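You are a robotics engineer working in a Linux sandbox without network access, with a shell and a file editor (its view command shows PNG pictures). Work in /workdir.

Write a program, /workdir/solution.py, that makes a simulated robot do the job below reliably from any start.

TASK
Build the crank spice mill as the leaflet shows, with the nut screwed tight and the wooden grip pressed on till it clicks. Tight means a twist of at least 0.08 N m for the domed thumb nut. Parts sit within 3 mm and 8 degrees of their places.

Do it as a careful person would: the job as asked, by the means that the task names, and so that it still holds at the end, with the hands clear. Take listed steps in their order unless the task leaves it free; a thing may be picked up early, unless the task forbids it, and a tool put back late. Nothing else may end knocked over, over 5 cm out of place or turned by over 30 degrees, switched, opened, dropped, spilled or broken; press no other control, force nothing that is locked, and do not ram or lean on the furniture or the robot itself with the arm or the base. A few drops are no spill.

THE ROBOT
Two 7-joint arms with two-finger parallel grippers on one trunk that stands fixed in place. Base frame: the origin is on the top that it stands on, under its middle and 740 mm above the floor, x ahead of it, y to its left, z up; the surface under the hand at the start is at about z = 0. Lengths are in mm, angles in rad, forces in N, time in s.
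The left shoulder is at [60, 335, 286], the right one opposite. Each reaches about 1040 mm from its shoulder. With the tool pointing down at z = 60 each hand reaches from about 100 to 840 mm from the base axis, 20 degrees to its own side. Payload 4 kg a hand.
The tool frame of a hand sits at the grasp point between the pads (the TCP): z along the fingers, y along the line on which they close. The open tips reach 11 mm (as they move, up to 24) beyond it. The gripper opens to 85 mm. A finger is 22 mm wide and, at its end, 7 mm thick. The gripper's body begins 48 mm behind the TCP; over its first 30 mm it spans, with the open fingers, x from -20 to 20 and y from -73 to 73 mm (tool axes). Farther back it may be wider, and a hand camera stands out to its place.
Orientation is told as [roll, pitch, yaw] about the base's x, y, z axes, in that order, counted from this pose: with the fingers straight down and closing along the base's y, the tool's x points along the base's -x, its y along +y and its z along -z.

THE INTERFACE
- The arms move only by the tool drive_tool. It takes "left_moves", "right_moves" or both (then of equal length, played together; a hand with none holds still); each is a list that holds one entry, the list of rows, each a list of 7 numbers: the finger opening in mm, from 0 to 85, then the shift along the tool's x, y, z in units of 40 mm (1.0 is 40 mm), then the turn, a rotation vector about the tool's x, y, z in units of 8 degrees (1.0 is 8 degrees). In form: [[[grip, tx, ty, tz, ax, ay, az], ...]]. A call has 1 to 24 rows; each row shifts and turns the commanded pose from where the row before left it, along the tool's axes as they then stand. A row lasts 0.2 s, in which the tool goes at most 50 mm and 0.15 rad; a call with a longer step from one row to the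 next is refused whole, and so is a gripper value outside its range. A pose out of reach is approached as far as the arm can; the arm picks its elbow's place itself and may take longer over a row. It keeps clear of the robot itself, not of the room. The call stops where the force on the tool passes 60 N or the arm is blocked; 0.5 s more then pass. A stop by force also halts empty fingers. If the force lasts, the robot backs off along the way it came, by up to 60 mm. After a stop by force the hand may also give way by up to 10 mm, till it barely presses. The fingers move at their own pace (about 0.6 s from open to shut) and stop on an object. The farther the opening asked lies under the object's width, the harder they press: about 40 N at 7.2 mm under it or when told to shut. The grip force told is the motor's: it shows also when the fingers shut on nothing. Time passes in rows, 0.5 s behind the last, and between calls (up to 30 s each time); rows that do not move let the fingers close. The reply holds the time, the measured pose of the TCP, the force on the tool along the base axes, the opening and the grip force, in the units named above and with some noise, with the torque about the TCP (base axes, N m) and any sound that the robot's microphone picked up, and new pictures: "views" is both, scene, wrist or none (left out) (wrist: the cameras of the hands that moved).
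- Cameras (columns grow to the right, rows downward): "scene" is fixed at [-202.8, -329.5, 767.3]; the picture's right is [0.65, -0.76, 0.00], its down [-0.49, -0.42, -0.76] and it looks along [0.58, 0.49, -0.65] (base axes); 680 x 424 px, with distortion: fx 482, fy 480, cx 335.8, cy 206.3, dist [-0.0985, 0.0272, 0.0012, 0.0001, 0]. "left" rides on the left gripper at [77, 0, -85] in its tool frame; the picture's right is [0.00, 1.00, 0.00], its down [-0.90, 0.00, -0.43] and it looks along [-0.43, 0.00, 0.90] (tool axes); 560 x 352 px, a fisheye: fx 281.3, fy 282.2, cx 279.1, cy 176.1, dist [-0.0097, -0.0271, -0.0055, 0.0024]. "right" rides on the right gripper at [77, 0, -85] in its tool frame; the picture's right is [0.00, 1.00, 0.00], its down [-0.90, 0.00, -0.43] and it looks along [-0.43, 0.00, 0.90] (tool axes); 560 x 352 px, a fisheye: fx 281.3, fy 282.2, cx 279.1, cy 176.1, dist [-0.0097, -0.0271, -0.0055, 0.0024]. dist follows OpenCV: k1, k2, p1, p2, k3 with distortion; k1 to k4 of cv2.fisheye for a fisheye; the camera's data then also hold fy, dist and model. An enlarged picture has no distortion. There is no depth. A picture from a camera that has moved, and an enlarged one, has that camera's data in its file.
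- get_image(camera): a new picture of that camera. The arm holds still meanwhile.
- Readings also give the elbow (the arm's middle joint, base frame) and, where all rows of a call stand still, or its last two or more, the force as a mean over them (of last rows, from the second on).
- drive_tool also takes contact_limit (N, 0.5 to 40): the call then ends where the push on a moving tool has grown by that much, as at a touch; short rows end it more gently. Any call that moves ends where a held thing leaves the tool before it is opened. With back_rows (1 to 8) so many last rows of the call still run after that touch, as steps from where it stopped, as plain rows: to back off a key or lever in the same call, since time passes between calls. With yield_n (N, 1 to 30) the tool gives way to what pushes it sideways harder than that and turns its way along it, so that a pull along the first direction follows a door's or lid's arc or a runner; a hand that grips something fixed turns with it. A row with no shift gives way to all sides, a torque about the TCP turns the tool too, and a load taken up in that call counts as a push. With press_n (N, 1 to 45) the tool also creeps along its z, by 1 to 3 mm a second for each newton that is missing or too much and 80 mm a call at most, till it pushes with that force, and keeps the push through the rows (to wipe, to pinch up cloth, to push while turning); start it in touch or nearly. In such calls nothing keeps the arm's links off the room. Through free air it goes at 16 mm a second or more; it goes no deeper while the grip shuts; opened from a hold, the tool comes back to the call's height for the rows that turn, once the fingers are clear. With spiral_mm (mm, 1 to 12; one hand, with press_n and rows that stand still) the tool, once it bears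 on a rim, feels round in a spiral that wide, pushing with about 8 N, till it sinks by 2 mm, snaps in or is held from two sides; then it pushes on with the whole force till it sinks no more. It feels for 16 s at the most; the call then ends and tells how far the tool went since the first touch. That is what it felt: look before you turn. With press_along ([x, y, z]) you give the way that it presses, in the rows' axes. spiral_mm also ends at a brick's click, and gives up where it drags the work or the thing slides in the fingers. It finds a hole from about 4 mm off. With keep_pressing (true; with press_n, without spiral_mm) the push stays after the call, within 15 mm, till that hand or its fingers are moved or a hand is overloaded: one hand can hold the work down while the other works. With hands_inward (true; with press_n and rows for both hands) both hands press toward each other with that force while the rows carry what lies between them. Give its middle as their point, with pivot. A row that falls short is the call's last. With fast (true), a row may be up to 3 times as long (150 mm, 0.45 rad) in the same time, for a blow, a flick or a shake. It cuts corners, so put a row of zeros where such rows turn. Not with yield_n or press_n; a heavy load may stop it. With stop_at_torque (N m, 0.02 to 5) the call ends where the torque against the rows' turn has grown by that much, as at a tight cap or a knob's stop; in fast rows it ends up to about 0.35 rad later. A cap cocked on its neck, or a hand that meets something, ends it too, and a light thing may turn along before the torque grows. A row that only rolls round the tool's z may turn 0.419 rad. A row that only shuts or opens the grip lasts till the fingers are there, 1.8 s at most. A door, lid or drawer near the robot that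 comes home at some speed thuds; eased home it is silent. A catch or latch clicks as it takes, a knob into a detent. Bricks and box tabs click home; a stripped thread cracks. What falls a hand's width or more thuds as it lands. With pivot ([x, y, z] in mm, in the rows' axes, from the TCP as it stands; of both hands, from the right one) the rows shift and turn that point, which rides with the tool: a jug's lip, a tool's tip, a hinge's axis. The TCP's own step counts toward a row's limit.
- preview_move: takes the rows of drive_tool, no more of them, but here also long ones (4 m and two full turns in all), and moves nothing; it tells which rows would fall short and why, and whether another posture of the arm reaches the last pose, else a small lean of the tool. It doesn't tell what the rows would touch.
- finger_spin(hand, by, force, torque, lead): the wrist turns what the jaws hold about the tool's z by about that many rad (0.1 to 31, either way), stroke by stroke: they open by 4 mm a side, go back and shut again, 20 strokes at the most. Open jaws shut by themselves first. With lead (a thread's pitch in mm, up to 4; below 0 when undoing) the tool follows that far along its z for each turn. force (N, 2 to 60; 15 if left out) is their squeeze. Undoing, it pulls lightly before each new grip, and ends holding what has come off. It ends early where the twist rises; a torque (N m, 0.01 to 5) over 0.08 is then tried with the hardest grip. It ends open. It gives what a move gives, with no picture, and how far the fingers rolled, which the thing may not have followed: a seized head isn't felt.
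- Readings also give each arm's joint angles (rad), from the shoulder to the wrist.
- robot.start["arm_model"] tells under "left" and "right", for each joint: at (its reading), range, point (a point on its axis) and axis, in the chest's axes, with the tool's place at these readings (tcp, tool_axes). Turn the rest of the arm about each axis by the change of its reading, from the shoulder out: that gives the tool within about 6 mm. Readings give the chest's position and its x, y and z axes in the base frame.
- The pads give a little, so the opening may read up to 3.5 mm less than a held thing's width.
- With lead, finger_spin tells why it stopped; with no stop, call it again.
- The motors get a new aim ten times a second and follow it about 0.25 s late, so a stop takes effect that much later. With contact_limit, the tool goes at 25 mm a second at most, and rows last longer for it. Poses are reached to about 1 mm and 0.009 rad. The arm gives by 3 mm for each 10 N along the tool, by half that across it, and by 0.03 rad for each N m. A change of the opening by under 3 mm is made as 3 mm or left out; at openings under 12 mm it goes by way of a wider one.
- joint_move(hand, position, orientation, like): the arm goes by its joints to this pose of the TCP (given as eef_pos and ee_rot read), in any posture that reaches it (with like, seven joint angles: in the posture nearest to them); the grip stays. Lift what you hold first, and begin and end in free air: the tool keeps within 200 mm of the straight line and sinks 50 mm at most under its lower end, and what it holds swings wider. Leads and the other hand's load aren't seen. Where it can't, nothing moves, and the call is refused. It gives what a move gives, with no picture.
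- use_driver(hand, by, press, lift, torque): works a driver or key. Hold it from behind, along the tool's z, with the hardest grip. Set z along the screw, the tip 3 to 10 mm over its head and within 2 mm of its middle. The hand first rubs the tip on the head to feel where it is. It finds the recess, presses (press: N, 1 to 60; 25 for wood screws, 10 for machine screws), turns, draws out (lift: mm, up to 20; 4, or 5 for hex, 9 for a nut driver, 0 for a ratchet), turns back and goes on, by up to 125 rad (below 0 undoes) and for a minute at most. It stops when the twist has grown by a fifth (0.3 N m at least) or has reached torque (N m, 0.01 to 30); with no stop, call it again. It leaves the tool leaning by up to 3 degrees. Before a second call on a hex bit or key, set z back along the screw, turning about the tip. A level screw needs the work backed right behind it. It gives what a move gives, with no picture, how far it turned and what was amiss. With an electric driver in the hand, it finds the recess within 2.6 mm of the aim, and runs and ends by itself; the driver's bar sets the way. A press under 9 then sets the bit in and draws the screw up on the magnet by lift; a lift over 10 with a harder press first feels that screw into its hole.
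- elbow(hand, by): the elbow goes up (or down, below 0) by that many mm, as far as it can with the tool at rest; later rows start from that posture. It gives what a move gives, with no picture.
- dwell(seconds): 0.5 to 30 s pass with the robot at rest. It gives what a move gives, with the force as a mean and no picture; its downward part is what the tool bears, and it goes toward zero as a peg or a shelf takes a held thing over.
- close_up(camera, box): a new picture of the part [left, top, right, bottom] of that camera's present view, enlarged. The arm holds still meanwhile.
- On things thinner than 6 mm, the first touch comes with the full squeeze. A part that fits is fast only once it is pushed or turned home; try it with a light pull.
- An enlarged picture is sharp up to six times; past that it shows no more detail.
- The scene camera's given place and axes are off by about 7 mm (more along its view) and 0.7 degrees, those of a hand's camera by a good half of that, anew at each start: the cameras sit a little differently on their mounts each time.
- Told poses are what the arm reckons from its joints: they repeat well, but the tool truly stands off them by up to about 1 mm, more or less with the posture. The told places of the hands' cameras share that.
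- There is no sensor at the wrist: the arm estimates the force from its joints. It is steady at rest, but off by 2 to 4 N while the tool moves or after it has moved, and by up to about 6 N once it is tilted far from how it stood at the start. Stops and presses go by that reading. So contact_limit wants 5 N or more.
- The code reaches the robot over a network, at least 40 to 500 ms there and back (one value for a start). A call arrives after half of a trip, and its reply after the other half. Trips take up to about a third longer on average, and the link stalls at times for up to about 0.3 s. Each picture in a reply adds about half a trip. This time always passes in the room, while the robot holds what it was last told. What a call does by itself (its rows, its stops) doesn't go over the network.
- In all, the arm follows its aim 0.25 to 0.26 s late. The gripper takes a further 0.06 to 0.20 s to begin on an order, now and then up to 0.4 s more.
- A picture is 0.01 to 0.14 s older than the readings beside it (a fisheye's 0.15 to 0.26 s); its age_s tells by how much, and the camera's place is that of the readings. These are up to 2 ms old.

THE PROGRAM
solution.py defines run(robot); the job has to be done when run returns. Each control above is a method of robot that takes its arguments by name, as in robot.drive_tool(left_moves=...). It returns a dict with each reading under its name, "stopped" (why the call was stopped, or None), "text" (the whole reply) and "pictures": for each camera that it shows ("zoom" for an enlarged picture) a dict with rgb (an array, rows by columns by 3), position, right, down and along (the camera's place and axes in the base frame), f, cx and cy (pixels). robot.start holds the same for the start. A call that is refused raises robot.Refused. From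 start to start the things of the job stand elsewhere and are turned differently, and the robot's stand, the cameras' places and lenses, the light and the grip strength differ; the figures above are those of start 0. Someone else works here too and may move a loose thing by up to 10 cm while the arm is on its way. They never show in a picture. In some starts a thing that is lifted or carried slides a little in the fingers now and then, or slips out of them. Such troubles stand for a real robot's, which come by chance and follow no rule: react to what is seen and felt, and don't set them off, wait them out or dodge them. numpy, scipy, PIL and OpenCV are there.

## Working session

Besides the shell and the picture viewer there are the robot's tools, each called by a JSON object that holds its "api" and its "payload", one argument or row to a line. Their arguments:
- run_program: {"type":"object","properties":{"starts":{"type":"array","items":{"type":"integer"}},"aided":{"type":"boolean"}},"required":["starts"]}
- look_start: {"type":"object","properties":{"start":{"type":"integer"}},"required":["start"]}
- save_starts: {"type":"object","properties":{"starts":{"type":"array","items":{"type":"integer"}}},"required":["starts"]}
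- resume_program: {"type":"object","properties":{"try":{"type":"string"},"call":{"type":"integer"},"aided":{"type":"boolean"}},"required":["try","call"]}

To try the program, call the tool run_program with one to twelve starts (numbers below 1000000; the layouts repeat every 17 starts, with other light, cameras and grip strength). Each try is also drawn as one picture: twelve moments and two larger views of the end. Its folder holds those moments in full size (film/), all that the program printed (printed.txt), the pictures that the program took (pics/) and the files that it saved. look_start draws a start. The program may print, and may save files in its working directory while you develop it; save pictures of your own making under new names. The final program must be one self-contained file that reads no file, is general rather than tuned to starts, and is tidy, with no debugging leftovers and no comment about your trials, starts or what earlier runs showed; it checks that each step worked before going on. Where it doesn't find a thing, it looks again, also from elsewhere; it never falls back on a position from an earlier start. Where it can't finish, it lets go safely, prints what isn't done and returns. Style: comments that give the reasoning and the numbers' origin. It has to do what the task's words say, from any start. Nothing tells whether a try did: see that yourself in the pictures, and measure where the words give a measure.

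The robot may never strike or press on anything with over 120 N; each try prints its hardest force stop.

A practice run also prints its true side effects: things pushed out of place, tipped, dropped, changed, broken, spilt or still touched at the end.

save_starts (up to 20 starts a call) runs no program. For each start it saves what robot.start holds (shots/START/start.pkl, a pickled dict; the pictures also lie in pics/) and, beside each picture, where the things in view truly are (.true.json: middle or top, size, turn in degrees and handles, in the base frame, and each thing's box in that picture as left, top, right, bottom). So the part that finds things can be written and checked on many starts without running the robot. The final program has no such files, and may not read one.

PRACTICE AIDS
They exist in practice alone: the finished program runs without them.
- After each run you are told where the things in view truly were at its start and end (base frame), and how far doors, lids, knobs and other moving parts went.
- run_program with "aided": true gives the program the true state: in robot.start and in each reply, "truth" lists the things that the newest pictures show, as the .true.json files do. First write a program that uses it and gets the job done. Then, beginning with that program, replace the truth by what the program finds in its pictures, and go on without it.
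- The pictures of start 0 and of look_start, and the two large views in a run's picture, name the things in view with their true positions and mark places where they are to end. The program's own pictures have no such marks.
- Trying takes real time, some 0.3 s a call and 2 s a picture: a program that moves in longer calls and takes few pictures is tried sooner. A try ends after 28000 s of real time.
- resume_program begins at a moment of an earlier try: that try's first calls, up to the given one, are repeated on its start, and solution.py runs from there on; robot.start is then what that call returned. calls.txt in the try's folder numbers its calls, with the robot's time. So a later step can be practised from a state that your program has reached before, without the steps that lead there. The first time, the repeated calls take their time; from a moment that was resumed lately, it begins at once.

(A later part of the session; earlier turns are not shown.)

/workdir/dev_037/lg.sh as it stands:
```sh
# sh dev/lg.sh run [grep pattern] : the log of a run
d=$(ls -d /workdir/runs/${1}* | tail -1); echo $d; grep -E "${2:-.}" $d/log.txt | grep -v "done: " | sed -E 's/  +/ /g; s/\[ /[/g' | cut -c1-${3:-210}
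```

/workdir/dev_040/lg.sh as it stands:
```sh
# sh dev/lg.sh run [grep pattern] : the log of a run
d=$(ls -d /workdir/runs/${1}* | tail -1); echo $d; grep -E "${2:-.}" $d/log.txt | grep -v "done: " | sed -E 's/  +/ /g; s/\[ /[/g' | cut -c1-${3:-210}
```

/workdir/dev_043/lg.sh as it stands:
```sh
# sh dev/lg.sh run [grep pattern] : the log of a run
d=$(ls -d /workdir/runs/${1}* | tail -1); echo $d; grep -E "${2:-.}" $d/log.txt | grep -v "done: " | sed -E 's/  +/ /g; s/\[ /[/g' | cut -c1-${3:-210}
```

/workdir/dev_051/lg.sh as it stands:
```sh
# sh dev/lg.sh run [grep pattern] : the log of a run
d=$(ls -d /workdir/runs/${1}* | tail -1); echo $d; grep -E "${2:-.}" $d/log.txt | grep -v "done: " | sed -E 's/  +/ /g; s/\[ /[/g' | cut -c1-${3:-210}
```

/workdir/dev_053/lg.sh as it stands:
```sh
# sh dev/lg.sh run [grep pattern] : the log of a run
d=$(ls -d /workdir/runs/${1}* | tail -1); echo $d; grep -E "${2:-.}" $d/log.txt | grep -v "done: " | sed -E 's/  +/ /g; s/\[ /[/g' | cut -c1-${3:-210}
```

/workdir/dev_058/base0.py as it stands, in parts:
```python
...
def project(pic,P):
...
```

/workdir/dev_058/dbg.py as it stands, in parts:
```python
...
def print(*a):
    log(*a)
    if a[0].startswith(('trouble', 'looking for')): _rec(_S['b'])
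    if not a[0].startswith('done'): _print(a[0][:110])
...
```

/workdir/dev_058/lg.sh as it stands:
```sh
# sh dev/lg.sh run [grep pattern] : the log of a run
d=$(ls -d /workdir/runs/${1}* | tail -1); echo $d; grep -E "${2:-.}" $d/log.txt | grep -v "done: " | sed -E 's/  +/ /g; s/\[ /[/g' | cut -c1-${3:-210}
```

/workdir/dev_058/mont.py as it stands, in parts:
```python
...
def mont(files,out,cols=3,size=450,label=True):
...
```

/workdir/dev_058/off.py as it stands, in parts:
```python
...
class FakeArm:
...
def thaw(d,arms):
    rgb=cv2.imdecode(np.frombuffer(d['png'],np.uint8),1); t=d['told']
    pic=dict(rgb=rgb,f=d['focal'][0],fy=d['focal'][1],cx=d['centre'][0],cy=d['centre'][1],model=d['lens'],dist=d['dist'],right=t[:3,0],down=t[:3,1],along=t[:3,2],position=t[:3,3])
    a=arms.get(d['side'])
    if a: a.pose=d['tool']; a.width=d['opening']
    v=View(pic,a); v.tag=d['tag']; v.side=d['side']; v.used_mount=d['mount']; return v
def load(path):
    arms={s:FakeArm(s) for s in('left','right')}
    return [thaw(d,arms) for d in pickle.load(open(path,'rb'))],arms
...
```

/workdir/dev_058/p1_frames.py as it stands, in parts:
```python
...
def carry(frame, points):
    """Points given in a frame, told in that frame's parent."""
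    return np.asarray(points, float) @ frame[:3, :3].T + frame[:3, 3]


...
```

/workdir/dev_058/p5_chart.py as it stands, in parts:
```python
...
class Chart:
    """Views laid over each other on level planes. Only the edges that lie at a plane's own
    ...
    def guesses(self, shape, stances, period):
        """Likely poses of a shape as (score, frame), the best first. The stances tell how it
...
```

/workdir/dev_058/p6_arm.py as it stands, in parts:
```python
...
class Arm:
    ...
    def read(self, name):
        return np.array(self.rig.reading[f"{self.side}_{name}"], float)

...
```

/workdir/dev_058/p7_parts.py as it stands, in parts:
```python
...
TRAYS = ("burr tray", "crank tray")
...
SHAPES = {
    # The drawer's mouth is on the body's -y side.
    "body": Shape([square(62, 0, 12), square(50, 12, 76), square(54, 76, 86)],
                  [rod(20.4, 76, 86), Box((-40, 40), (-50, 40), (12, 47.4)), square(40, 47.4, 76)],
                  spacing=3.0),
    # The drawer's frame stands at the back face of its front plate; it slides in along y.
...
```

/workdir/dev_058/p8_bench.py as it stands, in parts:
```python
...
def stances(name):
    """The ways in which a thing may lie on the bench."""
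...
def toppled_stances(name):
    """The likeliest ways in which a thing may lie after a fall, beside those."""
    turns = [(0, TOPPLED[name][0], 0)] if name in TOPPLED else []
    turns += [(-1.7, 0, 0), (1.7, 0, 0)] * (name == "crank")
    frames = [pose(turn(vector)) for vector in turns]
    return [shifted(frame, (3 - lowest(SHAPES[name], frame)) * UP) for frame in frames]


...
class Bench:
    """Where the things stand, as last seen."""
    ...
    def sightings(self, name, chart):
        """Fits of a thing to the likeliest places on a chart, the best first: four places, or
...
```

{"api": "run_program", "payload": {
  "starts": [138,140,142,144,147,153],
  "aided": true
}}

```text
start 138: the program ran to its end; ended at 1228 s after 534 calls; force stops 0; side effects: none; picture: runs/059_start138/film.png
truly, at the start (base frame, mm): mill body middle [370.0, -104.0, 43.0], turned -83.0 degrees; grounds drawer middle [287.0, 122.0, 24.0], turned -179.0 degrees; ring burr middle [149.0, 154.0, 15.0], turned -180.0 degrees; burr spindle middle [476.0, 80.0, 78.0], turned -90.0 degrees; brass hopper middle [406.0, 180.0, 29.0], turned -90.0 degrees; hopper cover middle [274.0, -316.0, 18.0], turned -88.0 degrees; spacer collar middle [401.0, -280.0, 10.0], turned -90.0 degrees; setting ring middle [401.0, -335.0, 9.0], turned -90.0 degrees; crank arm middle [511.0, -448.0, 12.0], turned 2.0 degrees; domed thumb nut middle [401.0, -393.0, 14.0], turned -90.0 degrees; crank grip middle [193.0, -397.0, 17.0], turned 105.0 degrees; leaflet middle [642.0, -111.0, 133.0], turned -91.0 degrees; crank tray middle [376.0, -335.0, 7.0], turned -90.0 degrees; burr tray middle [376.0, 130.0, 8.0], turned -90.0 degrees
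truly, at the end (base frame, mm): mill body middle [371.0, -103.0, 43.0], turned -83.0 degrees; grounds drawer middle [352.0, -106.0, 32.0], turned -83.0 degrees; burr spindle middle [371.0, -104.0, 125.0], turned -150.0 degrees; brass hopper middle [371.0, -104.0, 111.0], turned -90.0 degrees; hopper cover middle [371.0, -103.0, 143.0], turned -57.0 degrees; spacer collar middle [399.0, -305.0, 13.0], turned -174.0 degrees; setting ring middle [401.0, -335.0, 9.0], turned -90.0 degrees; crank arm middle [511.0, -448.0, 12.0], turned 2.0 degrees; domed thumb nut middle [401.0, -393.0, 14.0], turned -90.0 degrees; crank grip middle [193.0, -397.0, 17.0], turned 105.0 degrees; crank tray middle [376.0, -335.0, 7.0], turned -90.0 degrees; leaflet middle [642.0, -111.0, 133.0], turned -91.0 degrees; burr tray middle [376.0, 130.0, 8.0], turned -90.0 degrees
trouble: dropped on purpose
the ring burr is not where it was
trouble: dropped on purpose
the collar is not where it was
gave up seeking

start 140: the program ran to its end; ended at 1779 s after 770 calls; force stops 0; side effects: none; picture: runs/059_start140/film.png
truly, at the start (base frame, mm): mill body middle [319.0, 71.0, 43.0], turned 83.0 degrees; grounds drawer middle [258.0, 306.0, 24.0], turned -96.0 degrees; ring burr middle [225.0, 426.0, 19.0], turned 105.0 degrees; burr spindle middle [437.0, 286.0, 78.0], turned -96.0 degrees; brass hopper middle [378.0, 393.0, 29.0], turned -96.0 degrees; hopper cover middle [289.0, -94.0, 17.0], turned 61.0 degrees; spacer collar middle [401.0, -80.0, 10.0], turned -90.0 degrees; setting ring middle [401.0, -135.0, 9.0], turned -90.0 degrees; crank arm middle [473.0, -144.0, 16.0], turned 0.0 degrees; domed thumb nut middle [401.0, -193.0, 14.0], turned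 -90.0 degrees; crank grip middle [141.0, -203.0, 17.0], turned 6.0 degrees; burr tray middle [343.0, 347.0, 8.0], turned -96.0 degrees; crank tray middle [376.0, -135.0, 7.0], turned -90.0 degrees; leaflet middle [636.0, 90.0, 133.0], turned -90.0 degrees
truly, at the end (base frame, mm): mill body middle [400.0, 76.0, 43.0], turned -90.0 degrees; grounds drawer middle [381.0, 77.0, 32.0], turned -90.0 degrees; ring burr middle [399.0, 77.0, 83.0], turned 15.0 degrees; burr spindle middle [400.0, 77.0, 125.0], turned -177.0 degrees; brass hopper middle [400.0, 77.0, 111.0], turned -140.0 degrees; hopper cover middle [400.0, 76.0, 143.0], turned 166.0 degrees; spacer collar middle [400.0, 77.0, 162.0], turned 15.0 degrees; setting ring middle [400.0, 77.0, 173.0], turned -15.0 degrees; crank arm middle [397.0, 117.0, 187.0], turned 94.0 degrees; domed thumb nut middle [537.0, -190.0, 11.0], turned -87.0 degrees; crank grip middle [141.0, -203.0, 17.0], turned 6.0 degrees; burr tray middle [342.0, 347.0, 8.0], turned -96.0 degrees; crank tray middle [376.0, -135.0, 7.0], turned -90.0 degrees
trouble: the pictures of the body don't agree
trouble: the left hand fell 2 mm and 0.01 rad short (stopped in row 4 (left hand): the held thing left the too
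trouble: dropped on purpose
trouble: dropped on purpose
trouble: dropped on purpose
trouble: the right hand fell 104 mm and 0.39 rad short (no reason given)
the nut is not where it was
trouble: no hand can get at the nut
trouble: no hand can get at the nut
trouble: no hand can get at the nut
trouble: no hand can get at the nut
not done: screw the nut tight; press the grip on; point the crank

start 142: the program ran to its end; ended at 960 s after 367 calls; force stops 0; side effects: none; picture: runs/059_start142/film.png
truly, at the start (base frame, mm): mill body middle [407.0, -102.0, 43.0], turned -171.0 degrees; grounds drawer middle [296.0, 80.0, 24.0], turned -90.0 degrees; ring burr middle [168.0, 134.0, 15.0], turned 50.0 degrees; burr spindle middle [476.0, 80.0, 78.0], turned -90.0 degrees; brass hopper middle [406.0, 180.0, 29.0], turned -90.0 degrees; hopper cover middle [254.0, -307.0, 17.0], turned -19.0 degrees; spacer collar middle [375.0, -305.0, 10.0], turned -91.0 degrees; setting ring middle [373.0, -360.0, 9.0], turned -91.0 degrees; crank arm middle [464.0, -432.0, 24.0], turned -147.0 degrees; domed thumb nut middle [372.0, -418.0, 14.0], turned -91.0 degrees; crank grip middle [232.0, -423.0, 21.0], turned 135.0 degrees; leaflet middle [646.0, -123.0, 133.0], turned -91.0 degrees; burr tray middle [376.0, 130.0, 8.0], turned -90.0 degrees; crank tray middle [348.0, -360.0, 7.0], turned -91.0 degrees; leaflet middle [634.0, -90.0, 793.0], turned -90.0 degrees
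truly, at the end (base frame, mm): mill body middle [404.0, -102.0, 43.0], turned -91.0 degrees; grounds drawer middle [384.0, -102.0, 32.0], turned -91.0 degrees; ring burr middle [147.0, -111.0, 23.0], turned -16.0 degrees; burr spindle middle [476.0, 80.0, 78.0], turned -90.0 degrees; brass hopper middle [406.0, 180.0, 29.0], turned -90.0 degrees; hopper cover middle [254.0, -307.0, 17.0], turned -19.0 degrees; spacer collar middle [375.0, -305.0, 10.0], turned -91.0 degrees; setting ring middle [373.0, -360.0, 9.0], turned -91.0 degrees; crank arm middle [464.0, -432.0, 24.0], turned -147.0 degrees; domed thumb nut middle [372.0, -418.0, 14.0], turned -91.0 degrees; crank grip middle [232.0, -423.0, 21.0], turned 135.0 degrees; burr tray middle [376.0, 130.0, 8.0], turned -90.0 degrees
trouble: dropped on purpose
the ring burr is not where it was
trouble: no hand can get at the ring burr
trouble: no hand can get at the ring burr
the ring burr is not where it was
gave up seeking

start 144: the program ran to its end; ended at 2333 s after 909 calls; force stops 0; side effects: none; picture: runs/059_start144/film.png
truly, at the start (base frame, mm): mill body middle [345.0, 169.0, 43.0], turned 67.0 degrees; grounds drawer middle [296.0, 380.0, 24.0], turned -90.0 degrees; ring burr middle [186.0, 423.0, 15.0], turned -162.0 degrees; burr spindle middle [476.0, 380.0, 78.0], turned -90.0 degrees; brass hopper middle [406.0, 480.0, 29.0], turned -90.0 degrees; hopper cover middle [296.0, -5.0, 17.0], turned -90.0 degrees; spacer collar middle [401.0, 20.0, 10.0], turned -90.0 degrees; setting ring middle [401.0, -35.0, 9.0], turned -90.0 degrees; crank arm middle [495.0, -104.0, 24.0], turned -117.0 degrees; domed thumb nut middle [401.0, -93.0, 14.0], turned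 -90.0 degrees; crank grip middle [187.0, -123.0, 17.0], turned 171.0 degrees; crank tray middle [376.0, -35.0, 7.0], turned -90.0 degrees; burr tray middle [376.0, 430.0, 8.0], turned -90.0 degrees; leaflet middle [644.0, 204.0, 133.0], turned -90.0 degrees
truly, at the end (base frame, mm): mill body middle [402.0, 169.0, 43.0], turned -90.0 degrees; grounds drawer middle [382.0, 170.0, 32.0], turned -90.0 degrees; ring burr middle [210.0, 199.0, 15.0], turned 139.0 degrees; burr spindle middle [476.0, 380.0, 78.0], turned -90.0 degrees; brass hopper middle [406.0, 480.0, 29.0], turned -90.0 degrees; hopper cover middle [296.0, -5.0, 17.0], turned -90.0 degrees; spacer collar middle [401.0, 20.0, 10.0], turned -90.0 degrees; setting ring middle [401.0, -35.0, 9.0], turned -90.0 degrees; crank arm middle [495.0, -104.0, 24.0], turned -117.0 degrees; domed thumb nut middle [401.0, -93.0, 14.0], turned -90.0 degrees; crank grip middle [187.0, -123.0, 17.0], turned 171.0 degrees; burr tray middle [376.0, 430.0, 8.0], turned -90.0 degrees; crank tray middle [376.0, -35.0, 7.0], turned -90.0 degrees
trouble: the drawer is not where it was measured
the drawer is not where it was
trouble: dropped on purpose
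the ring burr is not where it was
trouble: the ring burr can't be taken in a way that suits its place
trouble: the ring burr can't be taken in a way that suits its place
trouble: the ring burr can't be taken in a way that suits its place
trouble: the ring burr can't be taken in a way that suits its place
trouble: the ring burr can't be taken in a way that suits its place
not done: put the ring burr on; put the spindle on; put the hopper on; put the cover on; put the collar on; pu

start 147: the program ran to its end; ended at 2019 s after 916 calls; force stops 0; side effects: none; picture: runs/059_start147/film.png
truly, at the start (base frame, mm): mill body middle [371.0, 91.0, 43.0], turned 79.0 degrees; grounds drawer middle [197.0, 282.0, 24.0], turned -97.0 degrees; ring burr middle [199.0, 387.0, 19.0], turned -97.0 degrees; burr spindle middle [375.0, 260.0, 78.0], turned -97.0 degrees; brass hopper middle [318.0, 367.0, 29.0], turned -97.0 degrees; hopper cover middle [234.0, -135.0, 17.0], turned -166.0 degrees; spacer collar middle [351.0, -130.0, 10.0], turned -90.0 degrees; setting ring middle [351.0, -185.0, 9.0], turned -90.0 degrees; crank arm middle [366.0, -70.0, 12.0], turned -5.0 degrees; domed thumb nut middle [351.0, -243.0, 14.0], turned -90.0 degrees; crank grip middle [156.0, -237.0, 17.0], turned 105.0 degrees; leaflet middle [586.0, 40.0, 133.0], turned -90.0 degrees; crank tray middle [326.0, -185.0, 7.0], turned -90.0 degrees; burr tray middle [282.0, 321.0, 8.0], turned -97.0 degrees
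truly, at the end (base frame, mm): mill body middle [394.0, 93.0, 43.0], turned -90.0 degrees; grounds drawer middle [374.0, 93.0, 32.0], turned -90.0 degrees; burr spindle middle [394.0, 92.0, 125.0], turned 177.0 degrees; brass hopper middle [394.0, 93.0, 111.0], turned 53.0 degrees; hopper cover middle [394.0, 93.0, 143.0], turned 175.0 degrees; spacer collar middle [394.0, 93.0, 162.0], turned -54.0 degrees; setting ring middle [395.0, 92.0, 174.0], turned 25.0 degrees; crank arm middle [394.0, 53.0, 187.0], turned -92.0 degrees; domed thumb nut middle [395.0, 92.0, 197.0], turned 128.0 degrees; crank grip middle [392.0, 12.0, 194.0], turned 91.0 degrees; crank tray middle [326.0, -185.0, 7.0], turned -90.0 degrees; burr tray middle [282.0, 321.0, 8.0], turned -97.0 degrees
trouble: dropped on purpose
the ring burr is not where it was
trouble: the right hand fell 1 mm and 0.00 rad short (stopped in row 4 (right hand): the held thing left the t
trouble: dropped on purpose
the collar is not where it was
trouble: dropped on purpose
the nut is not where it was
trouble: dropped on purpose
the mill is built

start 153: the program ran to its end; ended at 2292 s after 874 calls; force stops 0; side effects: none; picture: runs/059_start153/film.png
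truly, at the start (base frame, mm): mill body middle [433.0, 171.0, 43.0], turned -81.0 degrees; grounds drawer middle [266.0, 397.0, 24.0], turned -94.0 degrees; ring burr middle [274.0, 538.0, 19.0], turned 164.0 degrees; burr spindle middle [445.0, 384.0, 78.0], turned -94.0 degrees; brass hopper middle [383.0, 489.0, 29.0], turned -94.0 degrees; hopper cover middle [260.0, 6.0, 17.0], turned -94.0 degrees; spacer collar middle [367.0, 25.0, 10.0], turned -94.0 degrees; setting ring middle [363.0, -30.0, 9.0], turned -94.0 degrees; crank arm middle [490.0, -120.0, 22.0], turned -68.0 degrees; domed thumb nut middle [360.0, -88.0, 14.0], turned -94.0 degrees; crank grip middle [226.0, -95.0, 21.0], turned -46.0 degrees; crank tray middle [338.0, -29.0, 7.0], turned -94.0 degrees; leaflet middle [624.0, 164.0, 133.0], turned -90.0 degrees; burr tray middle [349.0, 441.0, 8.0], turned -94.0 degrees
truly, at the end (base frame, mm): mill body middle [401.0, 172.0, 43.0], turned -90.0 degrees; grounds drawer middle [381.0, 172.0, 32.0], turned -90.0 degrees; burr spindle middle [401.0, 172.0, 125.0], turned 0.0 degrees; brass hopper middle [402.0, 172.0, 111.0], turned -123.0 degrees; hopper cover middle [402.0, 172.0, 143.0], turned 12.0 degrees; spacer collar middle [401.0, 172.0, 162.0], turned 23.0 degrees; setting ring middle [401.0, 172.0, 174.0], turned 43.0 degrees; crank arm middle [400.0, 133.0, 187.0], turned -91.0 degrees; domed thumb nut middle [401.0, 172.0, 197.0], turned 84.0 degrees; crank grip middle [400.0, 93.0, 194.0], turned -12.0 degrees; burr tray middle [349.0, 441.0, 8.0], turned -94.0 degrees; crank tray middle [338.0, -28.0, 7.0], turned -94.0 degrees
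trouble: dropped on purpose
trouble: the collar is not where it was measured
the collar is not where it was
trouble: dropped on purpose
the collar is not where it was
trouble: dropped on purpose
trouble: dropped on purpose
trouble: the right hand fell 12 mm and 1.35 rad short (stopped in row 7 (right hand): the held thing left the 
the mill is built
```

```bash
cd /workdir; sh dev/lg.sh 059_start138 '.' 175 | sed -n '/DROPPED collar/,$p' | grep -E "inspect|round" | head -6; sh dev/lg.sh 059_start140 '.' 175 | sed -n '/DROPPED nut/,$p' | grep -E "inspect.*nut|trouble|grasp|SHORT" | head -7;  sh dev/lg.sh 059_start142 '.' 175 | sed -n '/DROPPED ring/,$p' | grep -E "inspect.*ring|grasp|release" | head -5; sh dev/lg.sh 059_start144 '.' 175 | sed -n '/DROPPED ring/,$p' | grep -E "inspect.*ring|grasp|release" | head -12
```

```text
[388 v93 802s] inspect right body True [0.49 0.46] [371.5 -103.6 0. ][0. 0. -83.] TRUE d[-0.5 0.6 0. ] yaw -83 tilt 0
[395 v96 819s] inspect right collar False [0.1 0.16 0.14] [398.5 -231.2 2.6][1.9 12.5 -83.6] TRUE d[0.5 -72.4 4.5] yaw -174 tilt 90
[395 v96 819s] round collar [398.17 -231.25 0. ] TRUE [399.0, -305.0, 13.0]
[406 v101 849s] inspect right collar False [0.16 0.16 0.07] [431.9 -74.6 18.9][90. 23.9 -82.6] TRUE d[-27. -229.6 -5.9] yaw -174 tilt 90
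[417 v104 884s] inspect left collar False [0.29 0.11 0.16] [429. -123.7 82.8][-89.8 -78.1 96.8] TRUE d[-24. -180.6 -69.9] yaw -174 tilt 90
[426 v107 913s] inspect right collar False [0.1 0.18 0.06] [432.5 -70.8 9.9][-90. -2.8 -119.4] TRUE d[-38.6 -231.1 3.1] yaw -174 tilt 90
[664 v175 1470s] trouble: dropped on purpose
[666 v175 1476s] SHORT right [0.2 -0.1 0.6 2.2 0.1 1. -0.3] model [-0.4 -0.1 0. 2.2 -0. 1. -0.2] goal [380.1 -410.1 245. ][180. 0. -14.1] [-0.2 0.1 0. 1.9 0. 1.1 -0. ] time: 1
[668 v175 1480s] trouble: the right hand fell 104 mm and 0.39 rad short (no reason given)
[668 v175 1480s] at arrived < go < go < cross < park < travel < face < look < inspect < locate < sight_mill < sight_crank < screw_nut_on < attempt [('left', '[296.7 560.2 245.
[690 v182 1536s] inspect right nut False [0.01 0.01 0.01] [391.5 -183.1 20.2][172.6 62.9 170.9] TRUE d[136.5 -6.8 -4.6] yaw -87 tilt 117
[700 v187 1567s] inspect right nut True [0.68 0.61 0.68] [546.1 -191.9 15.1][-124.6 41. 52.9] TRUE d[-0.3 -0.1 0.2] yaw -87 tilt 117
[700 v187 1567s] trouble: no hand can get at the nut
[229 v63 522s] inspect left ring burr False [0.08 0.06 0.04] [204.8 76.6 19. ][25.6 68.9 11.2] TRUE d[-107.4 -26.6 -4.8] yaw 169 tilt 170
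[245 v68 576s] inspect left ring burr True [0.55 0.57 0.52] [105.8 49.3 29.5][179.3 0.6 -71.3] TRUE d[5.4 -3.4 4.5] yaw 169 tilt 170
[261 v73 621s] inspect right ring burr True [0.64 0.54 0.64] [105.5 49.4 29. ][-179.9 0.5 134.8] TRUE d[5.4 -3.3 5. ] yaw 169 tilt 170
[274 v78 658s] inspect right ring burr True [0.64 0.56 0.64] [105.5 49.2 29.1][-180. 0.4 133.6] TRUE d[5.4 -3.1 4.9] yaw 169 tilt 170
[274 v78 658s] grasp ring burr left cost 3.9 [108.7 43.8 23.1][180. 41.6 -59.5] open 59 strain 0.0
[263 v78 548s] inspect left ring burr False [0.1 0.13 0.09] [346.8 233.8 33. ][-19.6 63.7 -78.4] TRUE d[-92.3 -28.4 -24.3] yaw 109 tilt 180
[279 v83 597s] inspect left ring burr False [0.1 0.13 0.06] [469.7 285.5 18.9][-1.6 71. 89.3] TRUE d[-207.4 -105.7 -8.7] yaw 109 tilt 180
[285 v86 618s] inspect left ring burr False [0.09 0.1 0.05] [461.2 284.9 18.9][-1.3 71. 89.8] TRUE d[-198.9 -105.1 -8.7] yaw 109 tilt 180
[307 v93 682s] inspect left ring burr False [0.07 0.1 0.07] [416.9 285.7 18.9][-1.8 71. 91.2] TRUE d[-154.1 -105.9 -8.7] yaw 109 tilt 180
[320 v98 719s] inspect right ring burr True [0.66 0.52 0.59] [261.4 194.7 29.6][179.9 -0.5 -35.4] TRUE d[0.5 -0.6 0.4] yaw 109 tilt 180
[320 v98 719s] grasp ring burr left cost 3.9 [260.3 188.5 23. ][-180. 42.5 -100.8] open 67 strain 0.0
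[340 v101 784s] release ring burr [209.8 169.7 29.5][179.9 0.6 79.3] J [-1.2 0.9 0.1 2.1 -0.5 1. -0. ]
[349 v104 798s] inspect left ring burr True [0.65 0.55 0.47] [210.1 169.6 28.9][-179.8 -0.8 71.7] TRUE d[-0.1 0.2 1.1] yaw 109 tilt 180
[349 v104 798s] grasp ring burr right cost 6.5 [210.1 169.8 26.2][-180. 0. 85.] open 67.00000000000001 strain 0.0
[368 v107 855s] release ring burr [150.5 139.8 29.7][-180. -0.7 -67.1] J [1.3 0.8 -0.1 1.7 0.1 0.6 0.6]
[376 v110 870s] inspect right ring burr True [0.64 0.5 0.54] [150.8 140. 29.6][-179.9 -0.5 -92.1] TRUE d[0.1 0.1 0.4] yaw 139 tilt 180
[376 v110 870s] grasp ring burr left cost 3.9 [152. 133.8 23. ][-180. 41.8 -79.5] open 67 strain 0.0
```

```bash
cd /workdir; cat dev/p5_chart.py | sed -n 1,140p; cat > /tmp/col.py <<'E'
exec(open('/workdir/dev/off.py').read())
run='/workdir/runs/059_start138'
D=pickle.load(open(run+'/D.pkl','rb'))
arms={s:FakeArm(s) for s in('left','right')}
V=[thaw(D[j],arms) for j in (96,97)]; V[0].arm.mount=D[96]['mount']; print([d['tag'] for d in D[95:99]])
b=Bench(); b.places=dict(D[97]['places']); b.upset.add('collar'); spot=np.array([398,-231.,0])
known=[carry(f,SHAPES[o].cloud) for o,f in b.places.items() if o not in('collar',*TRAYS)]
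ch=Chart(V,spot[:2]-230,spot[:2]+230,0.,known); sh=SHAPES['collar']
for st,p in((stances('collar'),0),(toppled_stances('collar'),2*np.pi)):
    print([(round(s,2),carry(f,sh.middle)[:2].round().tolist()) for s,f in ch.guesses(sh,st,p)][:8])
print([(round(s.share,2),carry(s.frame,sh.middle).round().tolist()) for s in b.sightings('collar',ch)])
ims=[]
for v in V:
    q=v.project(np.array([399,-305,13.])).astype(int); ims.append(cv2.resize(v.rgb[max(0,q[1]-40):q[1]+40,q[0]-40:q[0]+40,::-1],(300,300)))
mont(ims,'/tmp/a.png',2,300)
E
OMP_NUM_THREADS=1 python3 /tmp/col.py
```

```text
# ======================================================================================
# Searching the bench for a shape
# ======================================================================================

def blank_out(mask, view, points):
    """Set a view's mask to 0 on the patch that these points span."""
    cv2.fillConvexPoly(mask, cv2.convexHull(view.project(points).astype(np.int32)), 0)


def clear_pixels(view):
    """1 where a view shows the room, 0 outside its field and on its own gripper."""
    if not hasattr(view, "clear"):
        grid = np.stack(np.meshgrid(*map(np.arange, view.size)), axis=-1)
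        view.clear = view.shows(grid, 4).astype(np.float32)
        for block in gripper(view.opening)[3:] if view.arm else ():
            blank_out(view.clear, view, carry(view.tool, block.surface(20.0)))
        view.clear = cv2.erode(view.clear, np.ones((9, 9)))
    return view.clear


class Chart:
    """Views laid over each other on level planes. Only the edges that lie at a plane's own
    height fall together there, so matching a thing plane by plane also tests its height."""

    CELL = 1.5  # mm; about what a pixel spans from the height of the survey
    RISE = 4.0  # mm between planes
    TOP = 90.0  # higher edges lie too near the cameras to be in several views
    MESH = 8  # the lens model is worked out for every eighth cell, and interpolated

    def __init__(self, views, low, high, floor=0.0, screens=()):
        """Heights count from `floor`. What the screens (clouds of points) hide is left out."""
        self.views, self.low, self.floor = list(views), np.array(low, float), floor
        knots = [np.arange(a, b, self.CELL * self.MESH) + self.CELL * (self.MESH - 1) / 2
                 for a, b in zip(low, high)]
        x, y = np.meshgrid(*knots)
        self.mesh = np.stack([x, y, np.full(x.shape, floor)], axis=-1)
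        self.planes, self.masks = {}, [clear_pixels(view).copy() for view in views]
        for (view, mask), cloud in itertools.product(zip(views, self.masks), screens):
            if cloud[:, 2].max() > floor + 5:
                blank_out(mask, view, cloud[cloud[:, 2] > floor + 5])

    def plane(self, height):
        """The edges on a plane, as two channels: the cosine and sine of twice the heading
        of the step across them, which makes light-to-dark and dark-to-light the same."""
        if height not in self.planes:
            edges, weights = 0, 0
            for view, mask in zip(self.views, self.masks):
                sight = view.camera[:3, 3] - self.mesh - height * UP
                steep = unit(sight)[..., 2:] ** 4  # slanting views blur and hide more
                fine = cv2.resize(np.concatenate([view.project(self.mesh + height * UP), steep], -1)
                                  .astype(np.float32), None, fx=self.MESH, fy=self.MESH)
                weight = sample(mask, fine) * fine[..., 2]
                image = sample(tones(view), fine)
                dx, dy = (cv2.Sobel(image, -1, *order, scale=1 / 8) for order in ((1, 0), (0, 1)))
                mean = np.full((1, 3), 1 / 3)
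                cos, sin = cv2.transform(dx * dx - dy * dy, mean), cv2.transform(2 * dx * dy, mean)
                gain = weight / (cv2.magnitude(cos, sin) + 0.025 ** 2)
                edges, weights = edges + cv2.merge([cos * gain, sin * gain]), weights + weight
            self.planes[height] = edges / (weights[..., None] + 0.02)
        return self.planes[height]

    def guesses(self, shape, stances, period):
        """Likely poses of a shape as (score, frame), the best first. The stances tell how it
        may lie on the bench; it looks the same after a turn by `period` (0 if it is round)."""
        pool = int(np.clip(shape.reach / 22, 1, 3))  # large things are sought on coarser cells
        cell, margin = pool * self.CELL, int(shape.reach / (pool * self.CELL)) + 1

        @functools.cache
        def pooled(height):
            small = cv2.resize(self.plane(height), None, fx=1 / pool, fy=1 / pool,
                               interpolation=cv2.INTER_AREA)
            return [np.pad(channel, margin) for channel in cv2.split(small)]

        def scores(frame):
            edges = shape.edges(carry(inverse(frame), 600 * UP))
            points, directions = carry(frame, edges[:, :3]), edges[:, 3:] @ frame[:3, :3].T
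            lying = np.flatnonzero((np.abs(directions[:, 2]) < 0.92) & (points[:, 2] < self.TOP))
            lying = lying[::len(lying) // 90 + 1]
            total = 0
            for point, direction in zip(points[lying], directions[lying]):
                cos, sin = pooled(round(point[2] / self.RISE) * self.RISE)
                column, row = np.round(point[:2] / cell).astype(int) + margin
                window = np.s_[row:row + len(cos) - 2 * margin,
                               column:column + len(cos[0]) - 2 * margin]
                twice = 2 * heading(direction) + np.pi
                total += cv2.addWeighted(cos[window], np.cos(twice), sin[window], np.sin(twice), 0)
            return total / len(lying)

        tried = [pose(about_z(yaw)) @ shifted(stance, carry(stance, shape.middle) * [-1, -1, 0])
                 for stance in stances for yaw in np.arange(0, period or 0.01, 2.5 / margin)]
        best, which = -1, 0
        for k, score in enumerate(map(scores, tried)):
            best, which = np.maximum(score, best), np.where(score > best, k, which)
        peaks = np.argwhere((best >= cv2.dilate(best, np.ones((7, 7)))) & (best > 0.1))
        for row, column in sorted(peaks, key=lambda peak: -best[tuple(peak)])[:150]:
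            place = self.low + np.array([column, row]) * cell + (cell - self.CELL) / 2
            yield best[row, column], shifted(tried[which[row, column]], [*place, self.floor])

['inspect', 'overlook', 'overlook', 'inspect']
[(np.float32(0.33), [400.0, -304.0]), (np.float32(0.28), [546.0, -436.0]), (np.float32(0.25), [272.0, -10.0]), (np.float32(0.25), [258.0, -22.0]), (np.float32(0.25), [406.0, -384.0]), (np.float32(0.23), [546.0, -311.0]), (np.float32(0.23), [442.0, 2.0]), (np.float32(0.23), [404.0, -318.0])]
[(np.float32(0.72), [531.0, -294.0]), (np.float32(0.69), [531.0, -305.0]), (np.float32(0.67), [508.0, -239.0]), (np.float32(0.66), [426.0, -239.0]), (np.float32(0.65), [494.0, -239.0]), (np.float32(0.65), [328.0, -239.0]), (np.float32(0.63), [452.0, -239.0]), (np.float32(0.63), [358.0, -239.0])]
[(0.29, [531.0, -304.0, 12.0]), (0.24, [531.0, -295.0, 12.0]), (0.27, [511.0, -238.0, 12.0]), (0.28, [325.0, -237.0, 12.0]), (0.25, [427.0, -237.0, 12.0]), (0.23, [489.0, -237.0, 12.0]), (0.2, [358.0, -237.0, 12.0]), (0.18, [449.0, -237.0, 12.0]), (0.15, [227.0, -296.0, 12.0]), (0.14, [226.0, -289.0, 12.0])]
```

View /tmp/a.png

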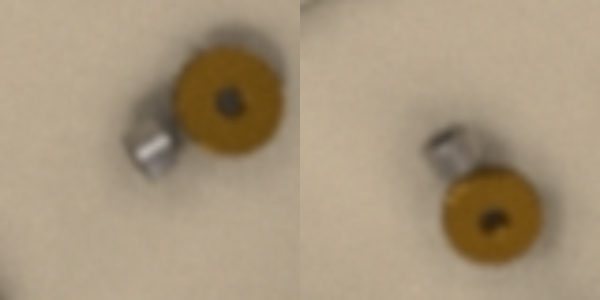

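```bash
cd /workdir; ls; ls dev; wc -l dev/p*.py; cat dev/mk.sh
```

```text
dev
dev_027
dev_028b
dev_029
dev_030
dev_031
dev_037
dev_040
dev_043
dev_051
dev_053
dev_058
log.txt
pics
runs
shots
solution.py
start0
M.pkl
ba.py
base0.py
dbg.py
kin.py
layouts.py
lg.sh
mc.py
mk.sh
models0.py
mont.py
off.py
old
ov.py
p1_frames.py
p2_view.py
p3_shape.py
p4_fit.py
p5_chart.py
p6_arm.py
p7_parts.py
p8_bench.py
p9a_mover.py
p9b_finder.py
p9c_handler.py
p9d_builder.py
pr.sh
sheet.py
unused.py
   125 dev/p1_frames.py
    65 dev/p2_view.py
   211 dev/p3_shape.py
   145 dev/p4_fit.py
    98 dev/p5_chart.py
   257 dev/p6_arm.py
    92 dev/p7_parts.py
   196 dev/p8_bench.py
   222 dev/p9a_mover.py
   209 dev/p9b_finder.py
   375 dev/p9c_handler.py
   646 dev/p9d_builder.py
  2641 total
# sh dev/mk.sh [run step]: debug build, optionally resuming a run at a step;  sh dev/mk.sh final
cd /workdir
if [ "$1" = final ]; then cat dev/p[0-9]*_*.py > solution.py; else cat dev/p[0-9]*_*.py dev/dbg.py > solution.py; fi
if [ -n "$2" ]; then python3 - "$1" "$2" <<'PY'
import sys,glob,base64,pickle
d=sorted(glob.glob(f'/workdir/runs/{sys.argv[1]}*'))[-1]; b=open(f'{d}/state{sys.argv[2]}.pkl','rb').read()
s=open('solution.py').read().replace('#RESUME#','RESUME = %r'%base64.b64encode(b)); open('solution.py','w').write(s)
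print(d.split('/')[-1],'call',pickle.loads(b)['call'])
PY
fi
python3 -m pyflakes solution.py 2>/dev/null | grep -v redefinition; python3 -c "exec(open('solution.py').read())"
```

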